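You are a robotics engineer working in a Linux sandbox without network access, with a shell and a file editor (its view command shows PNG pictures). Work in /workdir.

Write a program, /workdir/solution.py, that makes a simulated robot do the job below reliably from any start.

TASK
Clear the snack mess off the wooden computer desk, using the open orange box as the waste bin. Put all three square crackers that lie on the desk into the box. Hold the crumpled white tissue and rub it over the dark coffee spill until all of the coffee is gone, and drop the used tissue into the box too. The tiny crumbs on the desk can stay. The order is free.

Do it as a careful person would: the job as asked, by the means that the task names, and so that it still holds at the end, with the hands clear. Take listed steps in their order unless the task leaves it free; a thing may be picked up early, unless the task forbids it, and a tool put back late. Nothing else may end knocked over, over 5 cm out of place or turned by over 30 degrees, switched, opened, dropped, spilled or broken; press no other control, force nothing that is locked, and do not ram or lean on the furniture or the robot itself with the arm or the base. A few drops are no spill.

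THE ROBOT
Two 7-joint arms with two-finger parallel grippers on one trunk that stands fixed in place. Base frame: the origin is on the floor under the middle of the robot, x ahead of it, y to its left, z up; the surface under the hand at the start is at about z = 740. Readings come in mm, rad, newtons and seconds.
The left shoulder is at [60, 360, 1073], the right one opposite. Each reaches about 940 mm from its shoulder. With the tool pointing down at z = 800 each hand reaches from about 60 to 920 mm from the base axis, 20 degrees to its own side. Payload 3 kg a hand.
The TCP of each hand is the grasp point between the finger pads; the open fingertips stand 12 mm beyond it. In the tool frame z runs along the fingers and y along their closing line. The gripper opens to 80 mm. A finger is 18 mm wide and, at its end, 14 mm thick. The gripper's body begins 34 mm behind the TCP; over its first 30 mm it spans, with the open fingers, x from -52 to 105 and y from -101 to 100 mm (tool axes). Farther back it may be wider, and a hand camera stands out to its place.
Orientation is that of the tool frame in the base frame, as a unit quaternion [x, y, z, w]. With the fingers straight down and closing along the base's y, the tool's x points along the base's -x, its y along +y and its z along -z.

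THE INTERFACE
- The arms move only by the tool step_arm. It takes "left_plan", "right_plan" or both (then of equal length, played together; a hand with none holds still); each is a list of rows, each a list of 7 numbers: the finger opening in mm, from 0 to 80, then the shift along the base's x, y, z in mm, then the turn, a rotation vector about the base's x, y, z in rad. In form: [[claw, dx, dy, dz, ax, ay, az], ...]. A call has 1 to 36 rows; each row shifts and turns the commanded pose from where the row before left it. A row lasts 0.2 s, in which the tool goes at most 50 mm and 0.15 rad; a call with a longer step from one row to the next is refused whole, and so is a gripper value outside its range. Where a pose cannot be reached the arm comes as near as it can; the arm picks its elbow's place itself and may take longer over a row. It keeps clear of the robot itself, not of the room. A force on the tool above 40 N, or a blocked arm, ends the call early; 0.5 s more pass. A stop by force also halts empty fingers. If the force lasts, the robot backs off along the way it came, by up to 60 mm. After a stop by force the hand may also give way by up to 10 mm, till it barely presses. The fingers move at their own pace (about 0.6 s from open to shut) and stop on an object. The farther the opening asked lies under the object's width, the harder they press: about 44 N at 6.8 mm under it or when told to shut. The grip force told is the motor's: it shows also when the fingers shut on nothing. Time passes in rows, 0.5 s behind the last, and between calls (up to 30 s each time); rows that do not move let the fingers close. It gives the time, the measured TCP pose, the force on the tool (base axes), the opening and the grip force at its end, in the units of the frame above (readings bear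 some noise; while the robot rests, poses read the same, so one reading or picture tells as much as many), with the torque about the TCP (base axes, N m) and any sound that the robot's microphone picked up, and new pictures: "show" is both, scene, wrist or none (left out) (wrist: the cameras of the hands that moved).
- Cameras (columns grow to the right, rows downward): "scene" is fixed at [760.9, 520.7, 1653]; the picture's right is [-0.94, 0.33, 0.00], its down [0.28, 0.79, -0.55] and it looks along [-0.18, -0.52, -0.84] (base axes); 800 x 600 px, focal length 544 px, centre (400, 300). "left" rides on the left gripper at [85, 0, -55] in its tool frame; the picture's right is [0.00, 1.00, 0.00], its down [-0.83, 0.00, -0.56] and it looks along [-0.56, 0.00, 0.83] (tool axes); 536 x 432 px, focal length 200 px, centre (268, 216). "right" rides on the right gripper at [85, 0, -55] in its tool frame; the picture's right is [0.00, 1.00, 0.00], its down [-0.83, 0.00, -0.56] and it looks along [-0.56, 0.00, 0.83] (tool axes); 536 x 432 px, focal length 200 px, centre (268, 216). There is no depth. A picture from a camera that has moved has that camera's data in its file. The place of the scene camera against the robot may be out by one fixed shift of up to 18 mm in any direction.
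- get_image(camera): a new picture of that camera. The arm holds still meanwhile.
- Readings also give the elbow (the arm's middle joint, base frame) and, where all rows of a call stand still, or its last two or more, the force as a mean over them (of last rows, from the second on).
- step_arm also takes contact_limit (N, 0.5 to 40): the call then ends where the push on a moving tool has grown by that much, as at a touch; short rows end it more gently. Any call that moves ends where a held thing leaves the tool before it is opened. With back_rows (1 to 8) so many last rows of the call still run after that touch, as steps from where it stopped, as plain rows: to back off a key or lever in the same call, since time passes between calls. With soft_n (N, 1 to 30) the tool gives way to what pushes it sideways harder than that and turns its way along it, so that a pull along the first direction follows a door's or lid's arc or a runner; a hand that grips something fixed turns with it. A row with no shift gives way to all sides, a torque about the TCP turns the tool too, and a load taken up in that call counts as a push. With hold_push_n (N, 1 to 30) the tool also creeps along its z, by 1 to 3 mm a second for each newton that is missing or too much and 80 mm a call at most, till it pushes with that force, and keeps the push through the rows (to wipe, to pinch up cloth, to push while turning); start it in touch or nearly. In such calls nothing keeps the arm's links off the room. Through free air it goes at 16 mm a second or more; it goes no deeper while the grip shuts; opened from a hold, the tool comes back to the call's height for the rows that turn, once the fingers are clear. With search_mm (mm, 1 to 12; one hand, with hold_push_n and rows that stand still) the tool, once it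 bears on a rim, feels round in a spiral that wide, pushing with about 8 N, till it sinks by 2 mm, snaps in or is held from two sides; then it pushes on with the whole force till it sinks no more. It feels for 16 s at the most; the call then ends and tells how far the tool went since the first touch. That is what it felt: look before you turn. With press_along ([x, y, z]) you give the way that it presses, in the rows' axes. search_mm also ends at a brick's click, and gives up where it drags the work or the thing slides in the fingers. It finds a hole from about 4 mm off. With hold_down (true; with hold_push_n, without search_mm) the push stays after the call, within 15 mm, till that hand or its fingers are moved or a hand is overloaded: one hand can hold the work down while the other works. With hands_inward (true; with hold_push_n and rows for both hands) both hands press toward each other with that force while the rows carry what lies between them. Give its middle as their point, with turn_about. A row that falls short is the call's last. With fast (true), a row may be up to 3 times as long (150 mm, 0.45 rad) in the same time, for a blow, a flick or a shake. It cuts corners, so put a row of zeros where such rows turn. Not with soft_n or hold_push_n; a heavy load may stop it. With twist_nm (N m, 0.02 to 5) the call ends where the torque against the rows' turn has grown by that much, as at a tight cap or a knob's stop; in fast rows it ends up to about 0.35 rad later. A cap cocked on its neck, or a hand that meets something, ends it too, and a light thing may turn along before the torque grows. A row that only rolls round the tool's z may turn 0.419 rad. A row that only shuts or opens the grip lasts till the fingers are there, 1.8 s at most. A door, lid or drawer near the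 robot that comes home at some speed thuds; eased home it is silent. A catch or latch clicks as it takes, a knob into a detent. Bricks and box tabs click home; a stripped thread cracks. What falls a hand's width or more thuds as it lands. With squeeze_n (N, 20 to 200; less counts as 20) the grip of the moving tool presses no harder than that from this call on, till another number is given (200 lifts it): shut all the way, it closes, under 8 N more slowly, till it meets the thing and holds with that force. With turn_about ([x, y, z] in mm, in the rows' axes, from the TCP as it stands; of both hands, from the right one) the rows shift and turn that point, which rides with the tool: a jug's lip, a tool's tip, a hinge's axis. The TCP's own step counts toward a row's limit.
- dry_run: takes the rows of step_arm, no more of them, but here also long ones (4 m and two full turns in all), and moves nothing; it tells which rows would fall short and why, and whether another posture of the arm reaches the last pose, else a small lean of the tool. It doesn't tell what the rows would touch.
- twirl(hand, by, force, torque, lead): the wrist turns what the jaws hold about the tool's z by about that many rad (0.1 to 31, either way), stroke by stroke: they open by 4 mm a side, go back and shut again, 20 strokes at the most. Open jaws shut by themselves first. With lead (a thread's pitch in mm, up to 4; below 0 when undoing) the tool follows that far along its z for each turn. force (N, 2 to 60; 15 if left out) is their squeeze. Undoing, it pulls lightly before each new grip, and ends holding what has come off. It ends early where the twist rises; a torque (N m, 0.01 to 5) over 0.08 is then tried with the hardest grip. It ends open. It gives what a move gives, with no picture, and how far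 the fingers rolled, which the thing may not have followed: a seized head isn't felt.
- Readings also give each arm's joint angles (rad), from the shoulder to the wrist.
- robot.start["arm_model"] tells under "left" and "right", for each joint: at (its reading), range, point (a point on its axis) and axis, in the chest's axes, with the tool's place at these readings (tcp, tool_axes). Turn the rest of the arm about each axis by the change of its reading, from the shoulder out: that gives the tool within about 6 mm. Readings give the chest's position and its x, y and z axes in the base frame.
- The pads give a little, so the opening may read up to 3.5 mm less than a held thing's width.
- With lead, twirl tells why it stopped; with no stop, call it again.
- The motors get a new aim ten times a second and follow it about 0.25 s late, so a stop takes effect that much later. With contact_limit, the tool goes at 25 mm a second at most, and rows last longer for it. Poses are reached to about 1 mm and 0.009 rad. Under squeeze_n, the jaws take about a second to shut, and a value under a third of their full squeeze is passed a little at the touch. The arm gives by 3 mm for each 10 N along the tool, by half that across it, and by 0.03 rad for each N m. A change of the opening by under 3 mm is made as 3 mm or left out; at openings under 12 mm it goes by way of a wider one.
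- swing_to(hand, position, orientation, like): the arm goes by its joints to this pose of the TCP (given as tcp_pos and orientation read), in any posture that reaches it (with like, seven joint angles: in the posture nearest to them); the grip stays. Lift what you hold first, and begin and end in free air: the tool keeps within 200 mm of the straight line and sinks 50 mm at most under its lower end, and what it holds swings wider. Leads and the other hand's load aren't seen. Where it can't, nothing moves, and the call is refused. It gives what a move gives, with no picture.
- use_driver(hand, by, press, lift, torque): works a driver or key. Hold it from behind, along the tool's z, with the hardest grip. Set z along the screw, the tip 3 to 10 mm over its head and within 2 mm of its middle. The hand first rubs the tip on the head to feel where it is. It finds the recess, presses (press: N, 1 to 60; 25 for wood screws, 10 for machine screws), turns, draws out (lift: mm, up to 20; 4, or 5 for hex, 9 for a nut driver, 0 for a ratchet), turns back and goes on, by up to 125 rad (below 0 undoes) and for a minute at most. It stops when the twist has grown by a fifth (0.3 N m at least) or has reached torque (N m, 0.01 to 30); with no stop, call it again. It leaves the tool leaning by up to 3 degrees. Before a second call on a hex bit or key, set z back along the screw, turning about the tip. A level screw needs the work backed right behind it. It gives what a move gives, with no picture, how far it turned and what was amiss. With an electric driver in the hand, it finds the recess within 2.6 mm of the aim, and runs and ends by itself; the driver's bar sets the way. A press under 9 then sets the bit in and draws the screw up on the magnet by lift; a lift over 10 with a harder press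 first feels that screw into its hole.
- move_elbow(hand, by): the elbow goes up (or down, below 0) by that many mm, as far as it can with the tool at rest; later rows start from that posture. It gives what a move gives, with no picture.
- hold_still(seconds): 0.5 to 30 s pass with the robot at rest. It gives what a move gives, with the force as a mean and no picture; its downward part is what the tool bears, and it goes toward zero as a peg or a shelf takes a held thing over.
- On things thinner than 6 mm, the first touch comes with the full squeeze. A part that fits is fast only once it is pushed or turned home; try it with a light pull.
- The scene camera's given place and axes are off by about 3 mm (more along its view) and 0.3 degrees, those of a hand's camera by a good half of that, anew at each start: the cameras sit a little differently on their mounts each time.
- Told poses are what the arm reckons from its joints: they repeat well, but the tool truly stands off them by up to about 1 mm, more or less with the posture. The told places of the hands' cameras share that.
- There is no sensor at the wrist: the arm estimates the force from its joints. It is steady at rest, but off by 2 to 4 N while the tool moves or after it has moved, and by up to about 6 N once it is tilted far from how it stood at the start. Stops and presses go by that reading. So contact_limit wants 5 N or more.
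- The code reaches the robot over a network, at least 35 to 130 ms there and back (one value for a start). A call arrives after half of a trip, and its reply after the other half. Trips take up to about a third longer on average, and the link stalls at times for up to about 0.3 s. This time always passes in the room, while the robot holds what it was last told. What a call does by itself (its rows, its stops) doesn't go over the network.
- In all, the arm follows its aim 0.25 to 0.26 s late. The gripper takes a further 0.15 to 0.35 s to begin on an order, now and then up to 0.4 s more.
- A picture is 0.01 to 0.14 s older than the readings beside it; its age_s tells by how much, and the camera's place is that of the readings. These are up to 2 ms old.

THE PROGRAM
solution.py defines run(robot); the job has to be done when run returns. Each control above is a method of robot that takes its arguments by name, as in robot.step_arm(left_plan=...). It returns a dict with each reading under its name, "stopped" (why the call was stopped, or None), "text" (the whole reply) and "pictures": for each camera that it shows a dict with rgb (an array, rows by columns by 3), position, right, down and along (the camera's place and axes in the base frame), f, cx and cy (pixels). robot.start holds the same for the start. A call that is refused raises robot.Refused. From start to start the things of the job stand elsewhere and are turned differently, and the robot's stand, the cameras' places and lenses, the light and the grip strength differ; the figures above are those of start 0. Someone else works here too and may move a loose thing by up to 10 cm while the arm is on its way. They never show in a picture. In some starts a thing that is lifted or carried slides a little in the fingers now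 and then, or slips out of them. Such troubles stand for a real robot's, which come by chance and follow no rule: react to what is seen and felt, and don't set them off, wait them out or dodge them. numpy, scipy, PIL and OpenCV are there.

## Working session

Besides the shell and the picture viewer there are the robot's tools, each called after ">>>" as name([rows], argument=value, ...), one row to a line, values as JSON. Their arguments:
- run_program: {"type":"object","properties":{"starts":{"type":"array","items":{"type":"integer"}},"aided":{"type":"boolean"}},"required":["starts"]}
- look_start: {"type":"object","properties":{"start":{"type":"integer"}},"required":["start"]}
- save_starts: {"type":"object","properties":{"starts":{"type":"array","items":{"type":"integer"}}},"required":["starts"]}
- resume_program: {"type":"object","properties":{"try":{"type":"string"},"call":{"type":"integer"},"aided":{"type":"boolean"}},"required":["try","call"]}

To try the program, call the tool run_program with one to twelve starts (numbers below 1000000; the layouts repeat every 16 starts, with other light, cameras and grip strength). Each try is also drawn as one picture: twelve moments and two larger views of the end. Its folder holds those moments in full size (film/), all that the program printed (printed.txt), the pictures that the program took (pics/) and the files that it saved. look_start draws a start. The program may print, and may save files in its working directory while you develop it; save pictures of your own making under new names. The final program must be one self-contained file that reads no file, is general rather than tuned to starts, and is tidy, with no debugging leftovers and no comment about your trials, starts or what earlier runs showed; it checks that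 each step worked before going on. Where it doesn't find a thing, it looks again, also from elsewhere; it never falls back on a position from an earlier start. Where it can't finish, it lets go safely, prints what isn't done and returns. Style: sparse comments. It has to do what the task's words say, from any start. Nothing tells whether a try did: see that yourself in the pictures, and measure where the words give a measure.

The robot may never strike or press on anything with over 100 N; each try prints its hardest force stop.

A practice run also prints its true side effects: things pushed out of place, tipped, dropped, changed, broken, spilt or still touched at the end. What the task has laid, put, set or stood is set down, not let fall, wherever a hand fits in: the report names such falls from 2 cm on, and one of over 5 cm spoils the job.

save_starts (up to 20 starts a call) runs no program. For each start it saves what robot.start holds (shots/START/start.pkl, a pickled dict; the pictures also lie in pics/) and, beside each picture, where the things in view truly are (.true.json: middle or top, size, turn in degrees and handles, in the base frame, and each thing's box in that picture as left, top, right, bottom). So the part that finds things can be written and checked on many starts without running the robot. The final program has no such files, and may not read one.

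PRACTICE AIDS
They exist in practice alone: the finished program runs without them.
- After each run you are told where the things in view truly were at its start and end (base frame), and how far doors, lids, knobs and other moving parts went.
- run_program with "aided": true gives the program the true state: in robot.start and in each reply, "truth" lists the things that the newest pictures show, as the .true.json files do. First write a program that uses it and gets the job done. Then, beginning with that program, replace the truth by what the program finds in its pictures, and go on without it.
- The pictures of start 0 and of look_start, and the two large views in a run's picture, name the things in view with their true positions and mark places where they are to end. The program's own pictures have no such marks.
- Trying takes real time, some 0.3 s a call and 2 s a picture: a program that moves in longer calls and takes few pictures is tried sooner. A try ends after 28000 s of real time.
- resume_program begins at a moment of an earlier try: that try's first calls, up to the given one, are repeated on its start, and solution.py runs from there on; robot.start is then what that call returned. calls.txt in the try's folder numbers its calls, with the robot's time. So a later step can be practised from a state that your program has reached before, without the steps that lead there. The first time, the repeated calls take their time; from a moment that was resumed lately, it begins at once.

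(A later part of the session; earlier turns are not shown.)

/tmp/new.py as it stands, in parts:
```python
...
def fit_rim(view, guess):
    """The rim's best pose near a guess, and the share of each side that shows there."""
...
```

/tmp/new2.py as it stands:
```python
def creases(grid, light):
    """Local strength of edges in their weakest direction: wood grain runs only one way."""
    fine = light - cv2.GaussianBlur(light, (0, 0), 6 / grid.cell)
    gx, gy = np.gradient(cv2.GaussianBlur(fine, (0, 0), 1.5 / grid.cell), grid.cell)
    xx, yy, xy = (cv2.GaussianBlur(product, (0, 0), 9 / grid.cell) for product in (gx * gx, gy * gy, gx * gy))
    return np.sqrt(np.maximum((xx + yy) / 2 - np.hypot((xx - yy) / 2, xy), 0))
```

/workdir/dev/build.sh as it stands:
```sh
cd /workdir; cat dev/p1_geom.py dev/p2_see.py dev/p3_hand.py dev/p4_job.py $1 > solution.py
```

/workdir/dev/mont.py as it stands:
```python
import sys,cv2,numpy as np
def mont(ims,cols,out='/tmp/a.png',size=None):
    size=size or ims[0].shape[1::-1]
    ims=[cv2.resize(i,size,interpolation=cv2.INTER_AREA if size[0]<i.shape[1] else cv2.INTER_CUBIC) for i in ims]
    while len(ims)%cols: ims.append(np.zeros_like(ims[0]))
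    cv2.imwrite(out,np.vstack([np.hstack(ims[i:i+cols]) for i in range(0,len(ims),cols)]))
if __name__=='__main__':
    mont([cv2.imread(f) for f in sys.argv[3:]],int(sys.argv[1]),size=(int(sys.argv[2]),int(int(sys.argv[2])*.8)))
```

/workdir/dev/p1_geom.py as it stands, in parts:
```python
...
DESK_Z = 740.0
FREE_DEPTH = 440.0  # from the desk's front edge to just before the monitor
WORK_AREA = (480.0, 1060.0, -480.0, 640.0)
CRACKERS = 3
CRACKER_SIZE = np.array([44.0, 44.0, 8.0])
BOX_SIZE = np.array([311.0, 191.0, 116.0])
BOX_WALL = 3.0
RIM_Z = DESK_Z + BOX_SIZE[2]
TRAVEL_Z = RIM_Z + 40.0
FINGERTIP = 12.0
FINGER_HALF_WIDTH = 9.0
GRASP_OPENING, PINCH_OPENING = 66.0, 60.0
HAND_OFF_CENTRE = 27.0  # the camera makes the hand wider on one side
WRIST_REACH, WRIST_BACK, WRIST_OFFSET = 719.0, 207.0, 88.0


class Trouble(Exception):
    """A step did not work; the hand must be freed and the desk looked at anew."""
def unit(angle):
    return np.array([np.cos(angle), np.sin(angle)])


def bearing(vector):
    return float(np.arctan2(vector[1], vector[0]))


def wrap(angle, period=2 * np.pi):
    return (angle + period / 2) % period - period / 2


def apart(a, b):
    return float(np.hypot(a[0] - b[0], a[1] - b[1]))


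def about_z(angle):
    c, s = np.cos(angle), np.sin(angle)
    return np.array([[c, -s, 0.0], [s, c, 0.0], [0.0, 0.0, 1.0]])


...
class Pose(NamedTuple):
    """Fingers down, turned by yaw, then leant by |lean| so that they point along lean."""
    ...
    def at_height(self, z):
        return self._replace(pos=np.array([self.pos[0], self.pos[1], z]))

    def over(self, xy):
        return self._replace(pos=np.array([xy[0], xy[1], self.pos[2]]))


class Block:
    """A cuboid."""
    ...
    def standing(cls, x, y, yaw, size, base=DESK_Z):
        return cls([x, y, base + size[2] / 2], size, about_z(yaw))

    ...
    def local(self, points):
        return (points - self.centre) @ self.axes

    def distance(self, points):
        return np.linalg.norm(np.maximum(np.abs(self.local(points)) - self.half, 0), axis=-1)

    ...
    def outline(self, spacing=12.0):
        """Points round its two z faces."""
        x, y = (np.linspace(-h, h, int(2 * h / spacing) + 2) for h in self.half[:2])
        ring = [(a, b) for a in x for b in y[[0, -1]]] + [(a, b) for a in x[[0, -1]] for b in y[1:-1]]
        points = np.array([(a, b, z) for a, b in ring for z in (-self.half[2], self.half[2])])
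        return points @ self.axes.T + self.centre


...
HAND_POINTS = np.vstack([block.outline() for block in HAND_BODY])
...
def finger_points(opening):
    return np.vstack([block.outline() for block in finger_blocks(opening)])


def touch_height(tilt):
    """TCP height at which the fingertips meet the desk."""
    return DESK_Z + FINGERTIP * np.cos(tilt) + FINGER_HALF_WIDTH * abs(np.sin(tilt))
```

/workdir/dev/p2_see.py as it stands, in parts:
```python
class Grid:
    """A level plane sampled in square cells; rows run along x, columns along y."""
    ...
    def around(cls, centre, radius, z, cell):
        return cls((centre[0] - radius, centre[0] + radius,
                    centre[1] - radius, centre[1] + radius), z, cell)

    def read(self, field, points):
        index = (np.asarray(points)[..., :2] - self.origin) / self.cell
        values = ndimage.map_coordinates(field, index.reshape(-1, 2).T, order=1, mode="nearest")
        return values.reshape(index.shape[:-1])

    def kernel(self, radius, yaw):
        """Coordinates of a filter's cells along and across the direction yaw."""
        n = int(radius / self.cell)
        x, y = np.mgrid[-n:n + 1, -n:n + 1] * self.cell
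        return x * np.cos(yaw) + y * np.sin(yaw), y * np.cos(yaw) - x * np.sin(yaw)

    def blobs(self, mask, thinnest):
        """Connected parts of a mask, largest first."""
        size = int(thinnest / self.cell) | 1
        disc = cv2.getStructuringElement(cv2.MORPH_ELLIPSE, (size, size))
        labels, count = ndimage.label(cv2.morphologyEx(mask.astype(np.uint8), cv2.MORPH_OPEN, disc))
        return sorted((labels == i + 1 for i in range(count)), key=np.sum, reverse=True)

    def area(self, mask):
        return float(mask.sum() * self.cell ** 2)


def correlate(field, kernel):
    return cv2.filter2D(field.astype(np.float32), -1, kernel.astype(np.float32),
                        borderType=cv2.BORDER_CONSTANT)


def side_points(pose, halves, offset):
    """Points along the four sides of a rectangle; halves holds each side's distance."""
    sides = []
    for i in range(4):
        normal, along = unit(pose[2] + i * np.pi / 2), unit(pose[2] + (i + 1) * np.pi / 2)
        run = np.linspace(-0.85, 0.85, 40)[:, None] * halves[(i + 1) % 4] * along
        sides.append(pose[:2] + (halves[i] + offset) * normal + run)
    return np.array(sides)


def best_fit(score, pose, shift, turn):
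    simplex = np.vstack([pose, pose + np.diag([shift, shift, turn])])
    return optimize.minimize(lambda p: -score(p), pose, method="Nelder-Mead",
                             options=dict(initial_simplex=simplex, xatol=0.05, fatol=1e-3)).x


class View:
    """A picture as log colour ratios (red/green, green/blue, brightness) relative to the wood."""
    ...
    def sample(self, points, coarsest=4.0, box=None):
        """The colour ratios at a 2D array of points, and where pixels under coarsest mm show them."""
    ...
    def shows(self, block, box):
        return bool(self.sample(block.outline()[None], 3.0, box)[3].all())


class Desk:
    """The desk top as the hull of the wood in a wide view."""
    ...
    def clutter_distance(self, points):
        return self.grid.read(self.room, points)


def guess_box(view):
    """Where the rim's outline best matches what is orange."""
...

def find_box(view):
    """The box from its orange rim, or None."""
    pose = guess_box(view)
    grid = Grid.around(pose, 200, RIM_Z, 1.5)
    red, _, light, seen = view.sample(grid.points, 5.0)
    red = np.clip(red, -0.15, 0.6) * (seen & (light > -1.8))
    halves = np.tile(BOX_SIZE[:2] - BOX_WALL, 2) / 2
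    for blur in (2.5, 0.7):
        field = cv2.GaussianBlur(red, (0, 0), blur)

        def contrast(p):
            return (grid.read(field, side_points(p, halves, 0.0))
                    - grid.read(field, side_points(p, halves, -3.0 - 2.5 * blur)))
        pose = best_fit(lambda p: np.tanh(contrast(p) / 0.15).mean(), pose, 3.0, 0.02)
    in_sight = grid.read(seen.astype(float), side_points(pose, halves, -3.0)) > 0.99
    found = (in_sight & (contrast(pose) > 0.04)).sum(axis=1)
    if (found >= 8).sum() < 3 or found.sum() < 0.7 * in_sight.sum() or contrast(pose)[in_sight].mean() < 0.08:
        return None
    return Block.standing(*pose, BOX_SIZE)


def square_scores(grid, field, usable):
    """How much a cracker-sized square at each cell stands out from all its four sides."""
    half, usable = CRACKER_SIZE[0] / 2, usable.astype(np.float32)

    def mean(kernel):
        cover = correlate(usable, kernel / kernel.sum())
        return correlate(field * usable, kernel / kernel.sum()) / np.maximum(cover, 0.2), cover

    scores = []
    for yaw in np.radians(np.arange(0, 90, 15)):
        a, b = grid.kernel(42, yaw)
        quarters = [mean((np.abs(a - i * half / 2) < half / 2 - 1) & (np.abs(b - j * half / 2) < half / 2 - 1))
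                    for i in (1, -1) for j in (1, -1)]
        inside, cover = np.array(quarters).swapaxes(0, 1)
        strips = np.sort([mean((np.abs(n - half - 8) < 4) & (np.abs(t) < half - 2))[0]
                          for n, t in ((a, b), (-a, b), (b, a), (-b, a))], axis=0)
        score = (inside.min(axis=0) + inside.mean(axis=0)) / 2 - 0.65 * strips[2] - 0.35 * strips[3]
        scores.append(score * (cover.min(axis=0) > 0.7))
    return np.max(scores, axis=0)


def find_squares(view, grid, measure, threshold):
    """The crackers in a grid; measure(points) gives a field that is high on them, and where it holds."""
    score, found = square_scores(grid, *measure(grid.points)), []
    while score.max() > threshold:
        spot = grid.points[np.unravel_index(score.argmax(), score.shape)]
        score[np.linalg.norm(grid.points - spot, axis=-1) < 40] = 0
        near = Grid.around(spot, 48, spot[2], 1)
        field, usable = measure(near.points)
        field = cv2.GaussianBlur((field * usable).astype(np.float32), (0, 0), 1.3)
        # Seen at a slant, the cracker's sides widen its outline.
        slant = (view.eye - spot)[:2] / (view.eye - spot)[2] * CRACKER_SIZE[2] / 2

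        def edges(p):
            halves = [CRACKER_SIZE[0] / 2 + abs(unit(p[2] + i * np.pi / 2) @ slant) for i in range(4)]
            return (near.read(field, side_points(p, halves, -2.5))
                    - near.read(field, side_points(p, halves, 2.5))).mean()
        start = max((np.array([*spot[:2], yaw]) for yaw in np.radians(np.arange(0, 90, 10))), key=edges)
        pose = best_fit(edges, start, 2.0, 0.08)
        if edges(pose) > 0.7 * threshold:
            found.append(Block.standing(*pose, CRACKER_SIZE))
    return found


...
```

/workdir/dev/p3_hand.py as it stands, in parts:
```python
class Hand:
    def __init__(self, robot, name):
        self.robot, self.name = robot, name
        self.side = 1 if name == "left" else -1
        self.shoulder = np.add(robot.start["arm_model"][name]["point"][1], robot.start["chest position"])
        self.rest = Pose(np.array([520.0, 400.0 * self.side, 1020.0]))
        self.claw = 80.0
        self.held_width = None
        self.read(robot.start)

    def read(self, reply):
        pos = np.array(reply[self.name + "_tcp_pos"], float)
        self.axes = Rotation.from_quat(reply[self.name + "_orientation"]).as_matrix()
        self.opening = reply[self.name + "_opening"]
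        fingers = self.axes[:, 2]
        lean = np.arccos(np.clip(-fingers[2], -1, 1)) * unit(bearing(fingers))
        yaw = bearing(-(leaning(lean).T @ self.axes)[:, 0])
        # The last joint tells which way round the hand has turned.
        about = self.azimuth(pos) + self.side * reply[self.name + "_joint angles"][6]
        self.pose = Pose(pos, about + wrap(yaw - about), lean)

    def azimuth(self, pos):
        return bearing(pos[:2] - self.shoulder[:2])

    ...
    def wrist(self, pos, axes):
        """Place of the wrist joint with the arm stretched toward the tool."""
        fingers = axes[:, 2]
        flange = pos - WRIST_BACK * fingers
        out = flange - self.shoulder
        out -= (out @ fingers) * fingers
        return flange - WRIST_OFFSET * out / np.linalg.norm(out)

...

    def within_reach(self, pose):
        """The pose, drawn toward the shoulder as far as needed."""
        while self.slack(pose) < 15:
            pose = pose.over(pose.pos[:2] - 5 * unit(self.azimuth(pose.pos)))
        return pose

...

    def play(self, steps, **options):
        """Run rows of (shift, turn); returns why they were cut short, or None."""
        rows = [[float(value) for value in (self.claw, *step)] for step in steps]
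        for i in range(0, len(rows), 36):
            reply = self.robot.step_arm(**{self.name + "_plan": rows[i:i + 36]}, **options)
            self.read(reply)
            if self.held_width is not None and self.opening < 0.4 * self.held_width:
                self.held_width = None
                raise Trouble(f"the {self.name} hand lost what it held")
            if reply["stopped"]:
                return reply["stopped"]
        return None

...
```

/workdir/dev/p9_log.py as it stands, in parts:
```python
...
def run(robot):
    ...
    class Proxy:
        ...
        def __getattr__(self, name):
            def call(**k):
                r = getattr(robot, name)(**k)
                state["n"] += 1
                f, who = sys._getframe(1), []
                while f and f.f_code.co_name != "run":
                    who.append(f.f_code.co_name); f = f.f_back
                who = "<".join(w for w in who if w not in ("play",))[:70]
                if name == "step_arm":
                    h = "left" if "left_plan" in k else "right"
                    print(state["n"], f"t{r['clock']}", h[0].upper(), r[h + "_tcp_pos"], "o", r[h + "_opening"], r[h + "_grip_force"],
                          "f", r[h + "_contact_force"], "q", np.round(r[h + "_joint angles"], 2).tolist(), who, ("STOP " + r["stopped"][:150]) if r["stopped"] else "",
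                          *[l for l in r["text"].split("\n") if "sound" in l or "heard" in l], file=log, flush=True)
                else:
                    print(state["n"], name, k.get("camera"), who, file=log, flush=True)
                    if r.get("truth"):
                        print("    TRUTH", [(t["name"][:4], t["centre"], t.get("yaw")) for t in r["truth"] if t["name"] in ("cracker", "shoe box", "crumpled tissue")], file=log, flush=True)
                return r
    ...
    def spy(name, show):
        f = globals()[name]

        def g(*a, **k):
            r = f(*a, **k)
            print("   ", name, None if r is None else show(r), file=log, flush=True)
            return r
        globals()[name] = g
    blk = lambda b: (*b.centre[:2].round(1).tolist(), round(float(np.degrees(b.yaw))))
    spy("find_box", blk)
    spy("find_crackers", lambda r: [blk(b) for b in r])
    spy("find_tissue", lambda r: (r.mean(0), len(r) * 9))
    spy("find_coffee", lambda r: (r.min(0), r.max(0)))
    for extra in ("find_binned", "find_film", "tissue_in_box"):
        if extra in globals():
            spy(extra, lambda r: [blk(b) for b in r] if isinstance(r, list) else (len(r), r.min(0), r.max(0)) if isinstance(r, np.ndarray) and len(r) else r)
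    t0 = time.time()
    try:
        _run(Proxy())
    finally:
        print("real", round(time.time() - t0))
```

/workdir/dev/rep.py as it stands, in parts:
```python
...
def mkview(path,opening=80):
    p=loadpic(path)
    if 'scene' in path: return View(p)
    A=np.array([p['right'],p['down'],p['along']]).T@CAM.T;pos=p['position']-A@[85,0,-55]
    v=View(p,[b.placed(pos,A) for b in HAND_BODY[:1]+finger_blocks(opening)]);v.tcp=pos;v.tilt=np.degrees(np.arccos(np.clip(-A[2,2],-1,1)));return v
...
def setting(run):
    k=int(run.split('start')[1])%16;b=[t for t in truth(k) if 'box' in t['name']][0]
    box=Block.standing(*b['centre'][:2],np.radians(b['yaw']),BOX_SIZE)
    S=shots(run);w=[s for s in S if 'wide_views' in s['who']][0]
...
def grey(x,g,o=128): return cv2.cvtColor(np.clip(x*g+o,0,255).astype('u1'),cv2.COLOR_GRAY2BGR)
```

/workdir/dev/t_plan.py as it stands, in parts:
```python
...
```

View /tmp/a.png

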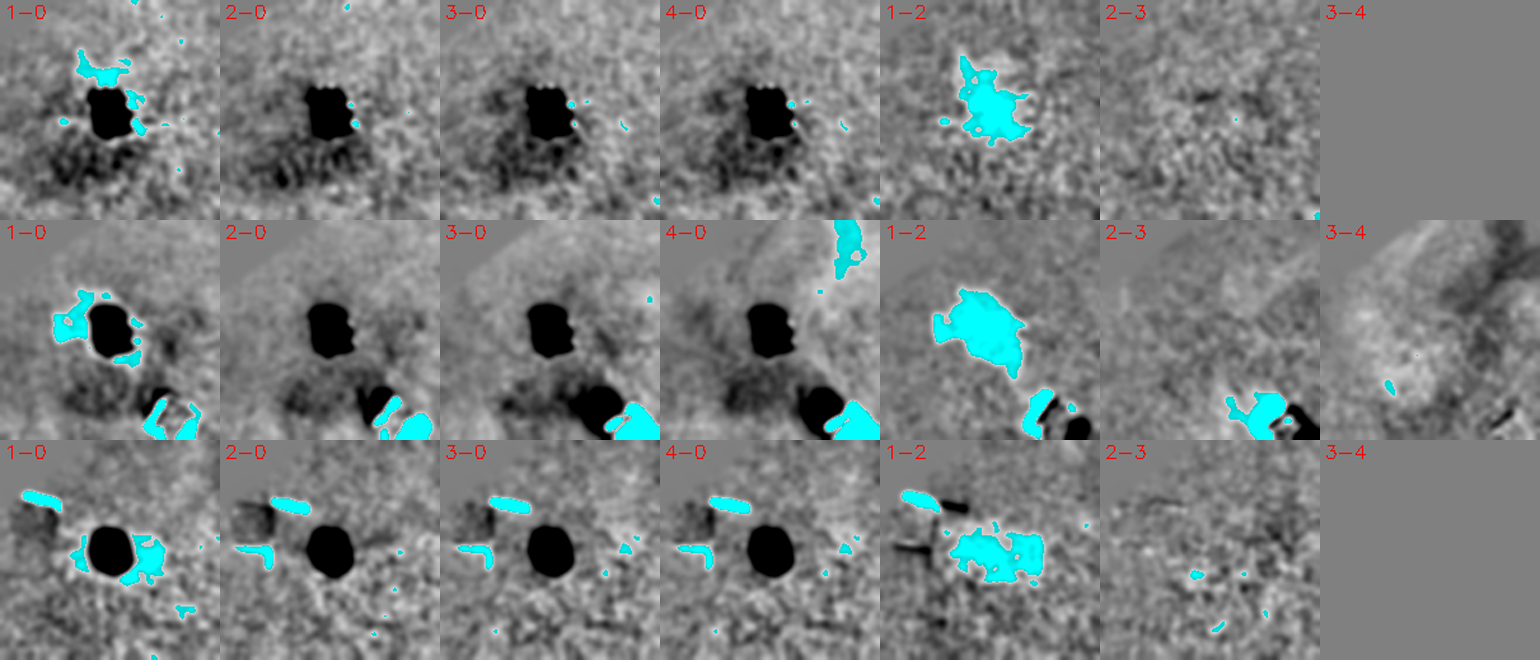

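```bash
cd /workdir; cat > /tmp/t.py <<'EOF'
exec(open('/workdir/dev/rep.py').read());exec(open('/tmp/new2.py').read())
ims=[]
for run in ('007_start0','007_start7','007_start10','007_start15'):
    S,box,desk=setting(run)
    for s in S:
        if 'look_at_box' not in s['who'] or s['cam']!='right':continue
        v=mkview(s['path'],s['op'])
        if abs(v.tcp[2]-990)>5 or s['n'] in(4,55,97,183,261): continue
        grid=Grid.around(box.centre,170,DESK_Z+8,3)
        def measure(points):
            red,yellow,light,seen=v.sample(points)
            inside=(np.abs(box.local(points)[...,:2])<box.half[:2]-BOX_WALL).all(axis=-1)
            return light+red,seen&inside
        sc=square_scores(grid,*measure(grid.points))
        T=[t[1] for t in s['truth'] if t[0]=='crac' and box.distance(np.array(t[1]))<1 and t[1][2]<780]
        m=np.ones(sc.shape,bool)
        for t in T: m&=np.linalg.norm(grid.points[...,:2]-t[:2],axis=-1)>35
        f=find_squares(v,grid,measure,.06)
        g2=Grid.around(box.centre,170,DESK_Z+15,2);r,ye,l,seen=v.sample(g2.points);ins=(np.abs(box.local(g2.points)[...,:2])<box.half[:2]-25).all(axis=-1)
        c=creases(g2,l)*ins
        print(run[4:],s['n'],s['op'],'pos',[round(float(sc[np.linalg.norm(grid.points[...,:2]-t[:2],axis=-1)<8].max()),3) for t in T],'neg %.3f'%sc[m].max(),len(f),'crease',[int((c>q).sum()*4) for q in(.01,.015,.02,.03)])
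        if s['n'] in(86,218,181,259): ims+=[grey(l-np.median(l[ins]),200),grey(ye-np.median(ye[ins]),400),grey(r-np.median(r[ins]),400),grey(c,6000,0)]
mont(ims,8,size=(195,195))
EOF
python3 /tmp/t.py
```

```text
start0 3 80.0 pos [] neg 0.191 1 crease [28, 0, 0, 0]
start0 86 55.5 pos [0.089, 0.128, 0.17] neg 0.162 6 crease [8168, 3716, 2020, 728]
start7 3 80.0 pos [] neg 0.138 3 crease [44, 4, 0, 0]
start7 147 66.4 pos [0.168, 0.207] neg 0.155 5 crease [4980, 1912, 704, 0]
start7 218 80.0 pos [-0.136, 0.01] neg 0.200 5 crease [12088, 9256, 7660, 4548]
start10 2 80.0 pos [] neg 0.108 1 crease [196, 36, 12, 0]
start10 53 43.5 pos [] neg 0.117 2 crease [100, 12, 0, 0]
start10 96 43.5 pos [0.125] neg 0.144 4 crease [1888, 672, 120, 0]
start10 181 65.5 pos [0.299, 0.048] neg 0.119 3 crease [6836, 3196, 1320, 236]
start10 259 2.3 pos [] neg 0.235 4 crease [1912, 340, 64, 0]
start15 3 80.1 pos [] neg 0.153 5 crease [80, 0, 0, 0]
```

View /tmp/a.png

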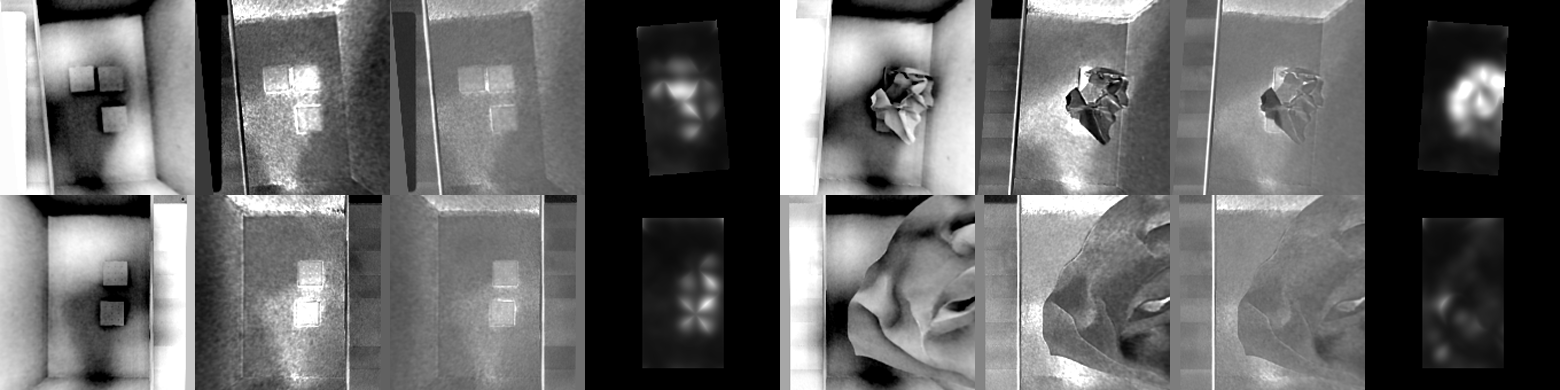

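```bash
cd /workdir; cat > /tmp/new3.py <<'EOF'
def outline_scores(grid, field, usable):
    field = (field - cv2.GaussianBlur(field, (0, 0), 5 / grid.cell)).clip(-0.08, 0.08) * usable
    half, scores = CRACKER_SIZE[0] / 2, []
    for yaw in np.radians(np.arange(0, 90, 7.5)):
        a, b = grid.kernel(40, yaw)
        sides = []
        for n, t in ((a, b), (-a, b), (b, a), (-b, a)):
            inner, outer = ((np.abs(n - half - d) < 2) & (np.abs(t) < half - 2) for d in (-2.5, 2.5))
            sides.append(correlate(field, inner / inner.sum() - outer / outer.sum()))
        scores.append(np.sort(sides, axis=0)[:3].mean(axis=0))
    return np.max(scores, axis=0)
EOF
cat > /tmp/t.py <<'EOF'
exec(open('/workdir/dev/rep.py').read());exec(open('/tmp/new3.py').read())
import time
for run in ('007_start0','007_start7','007_start10','007_start15'):
    S,box,desk=setting(run)
    for s in S:
        if ('look_at_box' not in s['who'] and 'lower' not in s['who']) or s['cam']!='right':continue
        v=mkview(s['path'],s['op'])
        if v.tcp[2]>1000 or s['n'] in(4,55,97,183,261) or s['op']<5: continue
        grid=Grid.around(box.centre,165,DESK_Z+12,1.5)
        red,yellow,light,seen=v.sample(grid.points)
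        inside=(np.abs(box.local(grid.points)[...,:2])<box.half[:2]-BOX_WALL).all(axis=-1)
        T=[t[1] for t in s['truth'] if t[0]=='crac' and box.distance(np.array(t[1]))<1 and t[1][2]<780]
        m=(np.abs(box.local(grid.points)[...,:2])<box.half[:2]-22).all(axis=-1)
        for t in T: m&=np.linalg.norm(grid.points[...,:2]-t[:2],axis=-1)>35
        out=[]
        for fld in (light+red,light+2*red+yellow):
            t0=time.time();sc=outline_scores(grid,fld,seen&inside);dt=time.time()-t0
            out+=['pos',[round(float(sc[np.linalg.norm(grid.points[...,:2]-t[:2],axis=-1)<8].max()),3) for t in T],'neg %.3f'%sc[m].max()]
        print(run[4:],s['n'],round(v.tcp[2]),s['op'],*out,round(dt,2))
EOF
python3 /tmp/t.py
```

```text
start0 3 991 80.0 pos [] neg 0.042 pos [] neg 0.022 0.15
start0 18 955 43.3 pos [] neg 0.037 pos [] neg 0.029 0.16
start0 49 956 43.3 pos [0.15] neg 0.032 pos [0.099] neg 0.028 0.14
start0 80 955 43.3 pos [0.145, 0.136] neg 0.044 pos [0.136, 0.139] neg 0.031 0.15
start0 86 992 55.5 pos [0.132, 0.12, 0.112] neg 0.038 pos [0.113, 0.103, 0.099] neg 0.030 0.14
start7 3 991 80.0 pos [] neg 0.033 pos [] neg 0.023 0.14
start7 18 957 43.4 pos [] neg 0.039 pos [] neg 0.023 0.14
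start7 33 955 43.4 pos [0.139] neg 0.041 pos [0.11] neg 0.036 0.14
start7 147 991 66.4 pos [0.133, 0.127] neg 0.040 pos [0.094, 0.091] neg 0.030 0.14
start7 218 990 80.0 pos [0.034, 0.018] neg 0.044 pos [0.033, 0.021] neg 0.036 0.14
start10 2 991 80.0 pos [] neg 0.045 pos [] neg 0.024 0.14
start10 51 957 43.5 pos [] neg 0.042 pos [] neg 0.036 0.15
start10 53 990 43.5 pos [] neg 0.041 pos [] neg 0.024 0.14
start10 94 956 43.5 pos [0.125] neg 0.039 pos [0.147] neg 0.029 0.14
start10 96 991 43.5 pos [0.123] neg 0.038 pos [0.135] neg 0.036 0.14
start10 181 990 65.5 pos [0.138, 0.123] neg 0.043 pos [0.117, 0.131] neg 0.041 0.14
start15 3 991 80.1 pos [] neg 0.040 pos [] neg 0.028 0.14
```

```bash
cd /workdir; cp -r dev /tmp/dev_old; python3 - <<'EOF'
import re
s=open('dev/p2_see.py').read()
head=s[:s.index('def find_box(view):')]
head=head.replace('''    def area(self, mask):
        return float(mask.sum() * self.cell ** 2)
''','''    def area(self, mask):
        return float(mask.sum() * self.cell ** 2)

    def blur(self, field, width):
        return cv2.GaussianBlur(field.astype(np.float32), (0, 0), width / self.cell)

    def shifted(self, field, by):
        matrix = np.float32([[1, 0, -by[1] / self.cell], [0, 1, -by[0] / self.cell]])
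        return cv2.warpAffine(field, matrix, field.shape[::-1], borderMode=cv2.BORDER_REPLICATE)

    def peaks(self, score, threshold, spacing):
        """Points where a score peaks above a threshold, highest first."""
        while score.max() > threshold:
            spot = self.points[np.unravel_index(score.argmax(), score.shape)]
            score = score * (np.linalg.norm(self.points - spot, axis=-1) > spacing)
            yield spot

    def creases(self, light):
        """Local strength of edges in their weakest direction; wood grain runs only one way."""
        gx, gy = np.gradient(self.blur(light - self.blur(light, 6), 1.5), self.cell)
        xx, yy, xy = (self.blur(product, 9) for product in (gx * gx, gy * gy, gx * gy))
        return np.sqrt(np.maximum((xx + yy) / 2 - np.hypot((xx - yy) / 2, xy), 0))
''')
tail='''def fit_rim(view, guess):
    """The rim's best pose near a guess, and how well each of its sides shows there."""
    grid = Grid.around(guess, 210, RIM_Z, 1.5)
    red, _, light, seen = view.sample(grid.points, 5.0)
    field = np.where(seen, np.minimum(red, 0.6) + 0.25 * light, np.nan)
    halves = np.tile(BOX_SIZE[:2] - BOX_WALL, 2) / 2

    def showing(pose, shifts=0.0):
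        rim, inside = (grid.read(field, side_points(pose, halves, offset) + shifts) for offset in (0.0, -5.5))
        return np.nan_to_num(np.tanh((rim - inside) / 0.1))

    shifts = np.array(list(itertools.product(np.arange(-14, 15, 2.0), repeat=2)))
    best, pose = -np.inf, None
    for yaw in guess[2] + np.radians(np.arange(-4, 5)):
        scores = showing(np.array([*guess[:2], yaw]), shifts[:, None, None]).mean(axis=(1, 2))
        if scores.max() > best:
            best, pose = scores.max(), np.array([*(guess[:2] + shifts[scores.argmax()]), yaw])
    pose = best_fit(lambda p: showing(p).mean(), pose, 1.0, 0.008)
    return pose, showing(pose).mean(axis=1)


def find_box(view, last):
    """The box, if three sides of its rim show, else None; last is where it stood before."""
    fits = [fit_rim(view, guess) for guess in (guess_box(view), np.array([*last.centre[:2], last.yaw]))]
    pose, sides = max(fits, key=lambda fit: fit[1].sum())
    return Block.standing(*pose, BOX_SIZE) if np.sort(sides)[1] > 0.5 else None


def box_floor(view, box, margin):
    """A grid on the box's floor, its brightness, and its cells that are this far from the walls."""
    grid = Grid.around(box.centre, 180, DESK_Z + 12, 1.5)
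    red, _, light, seen = view.sample(grid.points)
    inside = (np.abs(box.local(grid.points)[..., :2]) < box.half[:2] - margin).all(axis=-1)
    return grid, light + red, seen & inside


def find_binned(view, box):
    """Places of the crackers in the box, from their sharp outlines on its plain floor."""
    grid, light, inside = box_floor(view, box, BOX_WALL)
    edges = np.clip(light - grid.blur(light, 5), -0.08, 0.08) * inside
    half, score = CRACKER_SIZE[0] / 2, 0.0
    for yaw in np.radians(np.arange(0, 90, 7.5)):
        a, b = grid.kernel(40, yaw)
        sides = []
        for n, t in ((a, b), (-a, b), (b, a), (-b, a)):
            inner, outer = ((np.abs(n - half - d) < 2) & (np.abs(t) < half - 2) for d in (-2.5, 2.5))
            sides.append(correlate(edges, inner / inner.sum() - outer / outer.sum()))
        score = np.maximum(score, np.sort(sides, axis=0)[:3].mean(axis=0))
    return list(grid.peaks(score * inside, 0.07, 30))


def crumpled_area(view, box):
    """How much of the box's floor is covered by creases."""
    grid, light, inside = box_floor(view, box, 15)
    return grid.area(inside & (grid.creases(light) > 0.02))


def crackers_by_holes(view, box):
    """Crackers near the camera, from the three rows of holes in their tops."""
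    ahead = view.eye + view.axes[:, 2] * 0.6 * (view.eye[2] - DESK_Z)
    grid = Grid.around(ahead, 180, DESK_Z + CRACKER_SIZE[2], 1.0)
    _, _, light, seen = view.sample(grid.points, 1.8, box)
    light = grid.blur(light, 0.6)
    around = [grid.shifted(light, 2.8 * unit(a)) + grid.shifted(light, -2.8 * unit(a))
              for a in np.arange(4) * np.pi / 4]
    dots = np.clip(np.min(around, axis=0) / 2 - light, -0.02, 0.12) * seen
    wide = cv2.dilate(dots, np.ones((2, 2)))
    layout = HOLE_PITCH * np.array(list(itertools.product((-1, 0, 1), repeat=2)))

    def holes(pose):
        return pose[:2] + layout @ about_z(pose[2])[:2, :2].T

    def faintest(values):
        return np.sort(values, axis=0)[:3].mean(axis=0)

    yaws, found = np.radians(np.arange(0, 90, 6)), []
    scores = [faintest([grid.shifted(wide, by) for by in holes(np.array([0, 0, yaw]))]) for yaw in yaws]
    for spot in grid.peaks(np.max(scores, axis=0), 0.018, 35):
        yaw = yaws[np.argmax([grid.read(score, spot) for score in scores])]
        pose = best_fit(lambda p: grid.read(dots, holes(p)).mean(), np.array([*spot[:2], yaw]), 0.7, 0.04)
        if faintest(grid.read(dots, holes(pose))) > 0.018:
            found.append(Block.standing(*pose, CRACKER_SIZE))
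    return found


'''+s[s.index('def square_scores'):s.index('def find_squares')]+'''def crackers_by_colour(view, desk, box):
    """Crackers as squares that are a little yellower than any plank."""
    def measure(points):
        red, yellow, light, seen = view.sample(points, box=box)
        wet = ndimage.binary_dilation((red > 0.3) | (yellow > 0.62))
        usable = seen & ~wet & (light > -1.6) & (yellow > -0.16) & (desk.margin(points) > 0)
        return np.clip(yellow - 0.4 * red, -0.04, 0.2), usable

    area = (desk.front - 20, desk.front + FREE_DEPTH - 20, *WORK_AREA[2:])
    grid, found = Grid(area, DESK_Z + CRACKER_SIZE[2] / 2, 3), []
    for spot in grid.peaks(square_scores(grid, *measure(grid.points)), 0.07, 40):
        near = Grid.around(spot, 48, spot[2], 1)
        field = near.blur(np.multiply(*measure(near.points)), 1.3)
        # Seen at a slant, the cracker's sides widen its outline.
        slant = (view.eye - spot)[:2] / (view.eye - spot)[2] * CRACKER_SIZE[2] / 2

        def edges(p):
            halves = [CRACKER_SIZE[0] / 2 + abs(unit(p[2] + i * np.pi / 2) @ slant) for i in range(4)]
            return (near.read(field, side_points(p, halves, -2.5))
                    - near.read(field, side_points(p, halves, 2.5))).mean()

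        start = max((np.array([*spot[:2], yaw]) for yaw in np.radians(np.arange(0, 90, 10))), key=edges)
        pose = best_fit(edges, start, 2.0, 0.08)
        if edges(pose) > 0.05:
            found.append(Block.standing(*pose, CRACKER_SIZE))
    return found


def find_crackers(view, desk, box):
    """The crackers that lie on the desk."""
    found = []
    for cracker in crackers_by_holes(view, box) + crackers_by_colour(view, desk, box):
        on_desk = desk.margin(cracker.centre) > 0 and box.distance(cracker.centre) > 12
        if on_desk and all(apart(cracker.centre, other.centre) > 30 for other in found):
            found.append(cracker)
    return found


def find_coffee(view, desk, box):
    """Points of the spill, or None."""
    grid = Grid(WORK_AREA, DESK_Z, 2)
    red, yellow, light, seen = view.sample(grid.points, box=box)
    mask = seen & (red > 0.17) & (yellow > 0.45) & (light < -0.4) & (desk.margin(grid.points) > 4)
    mask &= box.distance(grid.points) > 12
    for blob in grid.blobs(mask, 10):
        if 300 < grid.area(blob) < 12000:
            return grid.points[blob][:, :2]
    return None


def find_film(view, other, centre, desk, box):
    """Points round the spill that are more coffee-coloured in one view than in the other."""
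    grid = Grid.around(centre, 100, DESK_Z, 1.5)
    (_, yellow, _, seen), (_, other_yellow, _, other_seen) = (v.sample(grid.points, box=box) for v in (view, other))
    usable = seen & other_seen & (desk.margin(grid.points) > 12)
    if usable.mean() < 0.3:
        raise Trouble("the spill's place is not in view")
    change = yellow - other_yellow
    change = grid.blur(np.clip(change - np.median(change[usable]), -0.06, 0.2) * usable, 3.5)
    noise = 1.5 * np.median(np.abs(change[usable]))
    stains = [blob for blob in grid.blobs(change > max(0.02, 3 * noise), 7) if grid.area(blob) > 120]
    return np.vstack([np.empty((0, 3))] + [grid.points[blob] for blob in stains])[:, :2]


def find_tissue(view, desk, box):
    """Points of the tissue on the desk, or None. Soaked, it is only a little paler than wood, but creased."""
    grid = Grid(WORK_AREA, DESK_Z + 6, 2)
    red, yellow, light, seen = view.sample(grid.points, 5.0, box)
    white = (red + yellow < -0.2) & (light > -0.8)
    soaked = (yellow < -0.06) & (light > -1.1) & (grid.creases(light) > 0.004)
    mask = (white | soaked) & seen & (desk.margin(grid.points) > 8) & (box.distance(grid.points) > 3)
    for blob in grid.blobs(ndimage.binary_closing(mask, np.ones((3, 3))), 20):
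        points = grid.points[blob][:, :2]
        border = ndimage.binary_dilation(blob, iterations=5) & ~blob
        on_clutter = (desk.clutter_distance(grid.points[border]) < 10).mean() > 0.25
        beyond_box = points[:, 1].mean() < box.centre[1] - box.half[1]
        if 2500 < grid.area(blob) < 38000 and np.median(light[blob]) > -0.7 and not on_clutter and not beyond_box:
            return points
    return None


'''
open('dev/p2_see.py','w').write(head+tail)
g=open('dev/p1_geom.py').read()
g=g.replace('''CRACKER_SIZE = np.array([44.0, 44.0, 8.0])
''','''CRACKER_SIZE = np.array([44.0, 44.0, 8.0])
HOLE_PITCH = 11.5
''').replace('''GRASP_OPENING, PINCH_OPENING = 66.0, 60.0
''','''LOOK_Z = RIM_Z + 135.0
GRASP_OPENING, PINCH_OPENING = 66.0, 60.0
GENTLE_OPENING = CRACKER_SIZE[0] - 2.5  # about 10 N; crackers are brittle
''')
g=g.replace('''LOOK_Z = RIM_Z + 135.0
GRASP''','''GRASP''').replace('''TRAVEL_Z = RIM_Z + 40.0
''','''TRAVEL_Z, LOOK_Z = RIM_Z + 40.0, RIM_Z + 135.0
''')
open('dev/p1_geom.py','w').write(g)

h=open('dev/p3_hand.py').read()
h='''def steps_between(start, goal, stride):
    """Rows of (shift, turn) from one pose to another."""
    shift = goal.pos - start.pos
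    turn = abs(goal.yaw - start.yaw) + np.linalg.norm(goal.lean - start.lean)
    count = int(max(np.linalg.norm(shift) / stride, turn / 0.14)) + 1
    axes = [Pose(goal.pos, start.yaw + t * (goal.yaw - start.yaw),
                 start.lean + t * (goal.lean - start.lean)).axes for t in np.linspace(0, 1, count + 1)]
    return [(*(shift / count), *Rotation.from_matrix(b @ a.T).as_rotvec()) for a, b in itertools.pairwise(axes)]


'''+h[:h.index('    def play(')]+'''    def send(self, steps, **options):
        rows = [[float(value) for value in (self.claw, *step)] for step in steps]
        try:
            reply = self.robot.step_arm(**{self.name + "_plan": rows}, **options)
        except self.robot.Refused as refusal:
            raise Trouble(f"a move was refused: {refusal}") from refusal
        self.read(reply)
        return reply["stopped"]

    def play(self, steps, **options):
        """Run rows, minding what is held; returns why they were cut short, or None."""
        for i in range(0, len(steps), 36):
            stopped = self.send(steps[i:i + 36], **options)
            if self.holding and (not self.has_hold or "left the tool" in (stopped or "")):
                self.send([STILL] * 3)
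                if not self.has_hold:
                    self.taken_at = None
                    raise Trouble(f"the {self.name} hand lost what it held")
            if stopped:
                return stopped
        return None

    def is_at(self, goal, within):
        turn = Rotation.from_matrix(goal.axes @ self.axes.T).magnitude()
        return np.linalg.norm(goal.pos - self.pose.pos) < within and turn < within / 100

    def move(self, goal, stride=45.0):
        for _ in range(3):
            stopped = self.play(steps_between(self.pose, goal, stride))
            if self.is_at(goal, 5):
                return
            if stopped and "force" in stopped:
                break
        raise Trouble(f"the {self.name} hand did not get where it was sent ({stopped})")

    def feel(self, goal):
        """Go down, creeping the last stretch, and stop at a touch; returns the way that is left."""
        for _ in range(4):
            before = self.pose.pos[2]
            near = goal.at_height(min(goal.pos[2] + 16, before))
            self.play(steps_between(self.pose, near, 45.0) + steps_between(near, goal, 1.5), contact_limit=6)
            left = self.pose.pos[2] - goal.pos[2]
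            # The force reading wanders, so a touch counts only when it comes again at the same height.
            if left < 6.5 or before - self.pose.pos[2] < 3:
                break
            self.move(self.pose.at_height(self.pose.pos[2] + 1.5))
        return left

    def rise(self, z=TRAVEL_Z):
        if self.pose.pos[2] < z - 5:
            self.move(self.within_reach(self.pose.at_height(z), 0), 35.0)

    def travel(self, goal):
        """Go to a pose by way of the free air above the box's rim."""
        if self.is_at(goal, 3):
            return
        self.rise()
        self.move(goal.at_height(max(goal.pos[2], TRAVEL_Z)))
        if goal.pos[2] < TRAVEL_Z:
            self.move(goal)

    def take(self, claw, **options):
        self.claw = claw
        self.send([STILL] * 2, **options)
        if not self.has_hold:
            raise Trouble(f"the {self.name} hand closed on nothing")
        self.taken_at = self.pose

    def release(self, claw):
        self.claw, self.taken_at = min(claw, 80.0), None
        self.send([STILL] * 2)

    def get_clear(self):
        """Put back what is held, open the fingers and rise."""
        if self.holding:
            if apart(self.pose.pos, self.taken_at.pos) > 5:
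                self.travel(self.taken_at.at_height(DESK_Z + 45))
            self.feel(self.taken_at)
        if self.holding or self.claw < PINCH_OPENING:
            self.release(GRASP_OPENING)
        self.rise()


'''
h=h.replace('''        self.held_width = None
        self.read(robot.start)
''','''        self.taken_at = None
        self.read(robot.start)

    @property
    def holding(self):
        return self.taken_at is not None
''').replace('''        self.opening = reply[self.name + "_opening"]
''','''        self.opening = reply[self.name + "_opening"]
        self.has_hold = reply[self.name + "_grip_force"] > 2 and self.opening > 0.6
''').replace('def within_reach(self, pose):','def within_reach(self, pose, slack=15):').replace('while self.slack(pose) < 15:','while self.slack(pose) < slack:')
open('dev/p3_hand.py','w').write(h)
g=open('dev/p1_geom.py').read()
g=g.replace('''WRIST_REACH, WRIST_BACK, WRIST_OFFSET = 719.0, 207.0, 88.0
''','''WRIST_REACH, WRIST_BACK, WRIST_OFFSET = 719.0, 207.0, 88.0
STILL = (0.0,) * 6
DOWN = [0, 0, -1]
''')
open('dev/p1_geom.py','w').write(g)
EOF
cat > dev/p4_job.py <<'EOF'
def shortfall(value, wanted, scale):
    return (np.maximum(wanted - value, 0) / scale) ** 2


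def cheapest(options, extra_cost):
    """Of (cost, pose) options, the one that is cheapest with extra_cost(pose) added."""
    best = (np.inf, None)
    for cost, pose in sorted(options, key=lambda option: option[0]):
        if cost >= best[0]:
            break
        cost += extra_cost(pose)
        if cost < best[0]:
            best = (cost, pose)
    return best


def zigzag(start, low, high, lane_axis):
    """Rows that sweep a rectangle in close lanes."""
    path = [start]
    for i, lane in enumerate(np.linspace(low[lane_axis], high[lane_axis], int((high - low)[lane_axis] / 12) + 2)):
        path += [np.where(np.arange(2) == lane_axis, lane, end) for end in ((high, low) if i % 2 else (low, high))]
    steps = []
    for a, b in itertools.pairwise(path):
        count = int(apart(a, b) / 16) + 1
        steps += [(*((b - a) / count), 0, 0, 0, 0)] * count
    return steps


class Job:
    def __init__(self, robot):
        self.robot = robot
        self.left, self.right = Hand(robot, "left"), Hand(robot, "right")
        self.start_views = self.desk = self.box = self.coffee = self.tissue = None
        self.crackers, self.binned, self.misses = [], [], []
        self.delivered = 0
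        self.spill_views, self.film = [], np.empty((0, 2))
        self.creases_before = None

    def attempt(self, step, tries):
        """Repeat a step until it tells whether its part of the job is done."""
        for _ in range(tries):
            try:
                done = step()
                if done is not None:
                    return done
            except Trouble as trouble:
                print(f"Trying again: {trouble}.")
                self.free_hands()
        return False

    def free_hands(self):
        for hand in (self.left, self.right):
            for _ in range(2):
                try:
                    hand.get_clear()
                    break
                except Trouble as trouble:
                    print(f"While freeing the hand: {trouble}.")

    def make_room(self, hand):
        """Send the other hand out of this one's way; a load stays over the desk."""
        other = self.right if hand is self.left else self.left
        if other.holding:
            other.travel(Pose(np.array([self.desk.front + 130, 450 * other.side, TRAVEL_Z + 40]), other.pose.yaw))
        elif other.side * other.pose.pos[1] < 330:
            other.travel(other.rest)

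    # Looking

    def scene_view(self):
        self.make_room(self.left)
        self.make_room(self.right)
        return View(self.robot.get_image(camera="scene")["pictures"]["scene"])

    def wide_views(self):
        """Views of the desk from one place after another."""
        for hand, x, y, z in ((self.left, 670, 220, 1020), (self.right, 700, -40, 1000), (self.left, 780, 80, 960),
                              (self.left, 740, 420, 1000), (self.right, 800, -300, 1040)):
            self.make_room(hand)
            hand.travel(hand.within_reach(Pose(np.array([x, y, z], float))))
            yield hand.view()
        yield self.scene_view()

    def search(self, find):
        for view in self.wide_views():
            found = find(view, self.desk, self.box)
            if found is not None:
                return found
        return None

    def look_at_box(self):
        """Measure the box from above; returns the view of it."""
        hand, guess = self.right, (*self.box.centre[:2], self.box.yaw)
        for z, closer in ((LOOK_Z, True), (LOOK_Z, True), (LOOK_Z + 80, False), (LOOK_Z + 40, True)):
            pos = np.array([*guess[:2], z])
            yaw = min(hand.yaws(pos, guess[2] + np.pi / 2, np.pi), key=lambda a: abs(a - hand.pose.yaw))
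            self.make_room(hand)
            hand.travel(hand.within_reach(Pose(pos, yaw)))
            view = hand.view()
            box = find_box(view, self.box)
            if box is not None:
                self.box = box
                if apart(box.centre, pos) < 25:
                    return view
            guess = guess_box(view if closer or hand.holding else self.scene_view())
        raise Trouble("the box was not found")

    def look_at_spill(self):
        hand, centre = self.right, self.coffee.mean(axis=0)
        out = hand.azimuth(centre)
        self.make_room(hand)
        hand.travel(hand.within_reach(Pose(np.array([*centre, TRAVEL_Z]), out, 0.2 * unit(out))))
        return hand.view()

    def note_crackers(self, view):
        found = find_crackers(view, self.desk, self.box)
        unseen = [old for old in self.crackers if not view.shows(old, self.box)
                  and all(apart(old.centre, new.centre) > 35 for new in found)]
        self.crackers = [cracker for cracker in found + unseen if self.missed(cracker) < 4]

    def missed(self, cracker):
        return sum(apart(cracker.centre, place) < 25 for place in self.misses)

    def survey(self):
        if self.start_views is None:
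            self.start_views = [hand.view(self.robot.start["pictures"][hand.name]) for hand in (self.left, self.right)]
            self.box = Block.standing(*guess_box(self.start_views[1]), BOX_SIZE)
        self.look_at_box()
        view = next(self.wide_views())
        self.desk = Desk([view] + self.start_views, self.box)
        self.coffee = find_coffee(view, self.desk, self.box)
        self.tissue = find_tissue(view, self.desk, self.box)
        self.note_crackers(view)
        return True

    # Planning

    def risk(self, hand, pose, opening=0.0):
        """Cost of the hand standing in a pose: infinite out of reach or in collision."""
        slack = hand.slack(pose)
        if slack < 5:
            return np.inf
        axes = pose.axes
        body = pose.pos + HAND_POINTS @ axes.T
        tips = pose.pos + finger_points(opening) @ axes.T
        box_gap = min(self.box.distance(body).min(), self.box.distance(tips).min(),
                      self.box.distance(hand.wrist(pose.pos, axes)) - 85)
        desk_gap = body[:, 2].min() - DESK_Z
        if box_gap < 5 or desk_gap < 6 or body[:, 0].max() > self.desk.front + FREE_DEPTH:
            return np.inf
        room = self.desk.clutter_distance(body[body[:, 2] < body[:, 2].min() + 70]).min()
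        return (shortfall(slack, 25, 10) + shortfall(box_gap, 22, 7) + shortfall(desk_gap, 16, 7)
                + shortfall(room, 30, 8))

    def coffee_distance(self, points):
        if self.coffee is None:
            return np.inf
        return np.linalg.norm(np.atleast_2d(points)[:, None, :2] - self.coffee[::3], axis=-1).min()

    def plan_grasp(self, hand, cracker, steadiness=0.1):
        """The best way for a hand to take a cracker by its edges, with its cost."""
        others = [other for other in self.crackers if other is not cracker]
        now, options = hand.pose, []
        for face, skew, tilt, offset in itertools.product(
                hand.yaws(cracker.centre, cracker.yaw, np.pi / 2), np.radians([0, 6, -6, 12, -12, 18, -18]),
                np.radians(np.arange(-40, 41, 5)), (0, 6, -6, 11, -11)):
            if hand.side * (face + skew - hand.azimuth(cracker.centre)) < -3.55:
                continue
            pose = Pose(np.array([*(cracker.centre[:2] + offset * unit(face)), touch_height(tilt) + 1]),
                        face + skew, tilt * unit(face + skew))
            change = abs(pose.yaw - now.yaw) + np.linalg.norm(pose.lean - now.lean)
            options.append(((skew / 0.14) ** 2 + (tilt / 0.4) ** 2 + (offset / 8) ** 2 + steadiness * change, pose))

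        def extra(pose):
            cost = self.risk(hand, pose, GRASP_OPENING)
            if np.isfinite(cost):
                tips = pose.pos + finger_points(GRASP_OPENING) @ pose.axes.T
                cost += sum(shortfall(other.distance(tips).min(), 10, 3) for other in others)
                cost += 2 * shortfall(self.coffee_distance(tips[tips[:, 2] < DESK_Z + 10]), 6, 3)
            return cost
        return cheapest(options, extra)

    def plan_drag(self, hand, cracker):
        """The best way to set the shut fingers on top of a cracker, with its cost."""
        options = []
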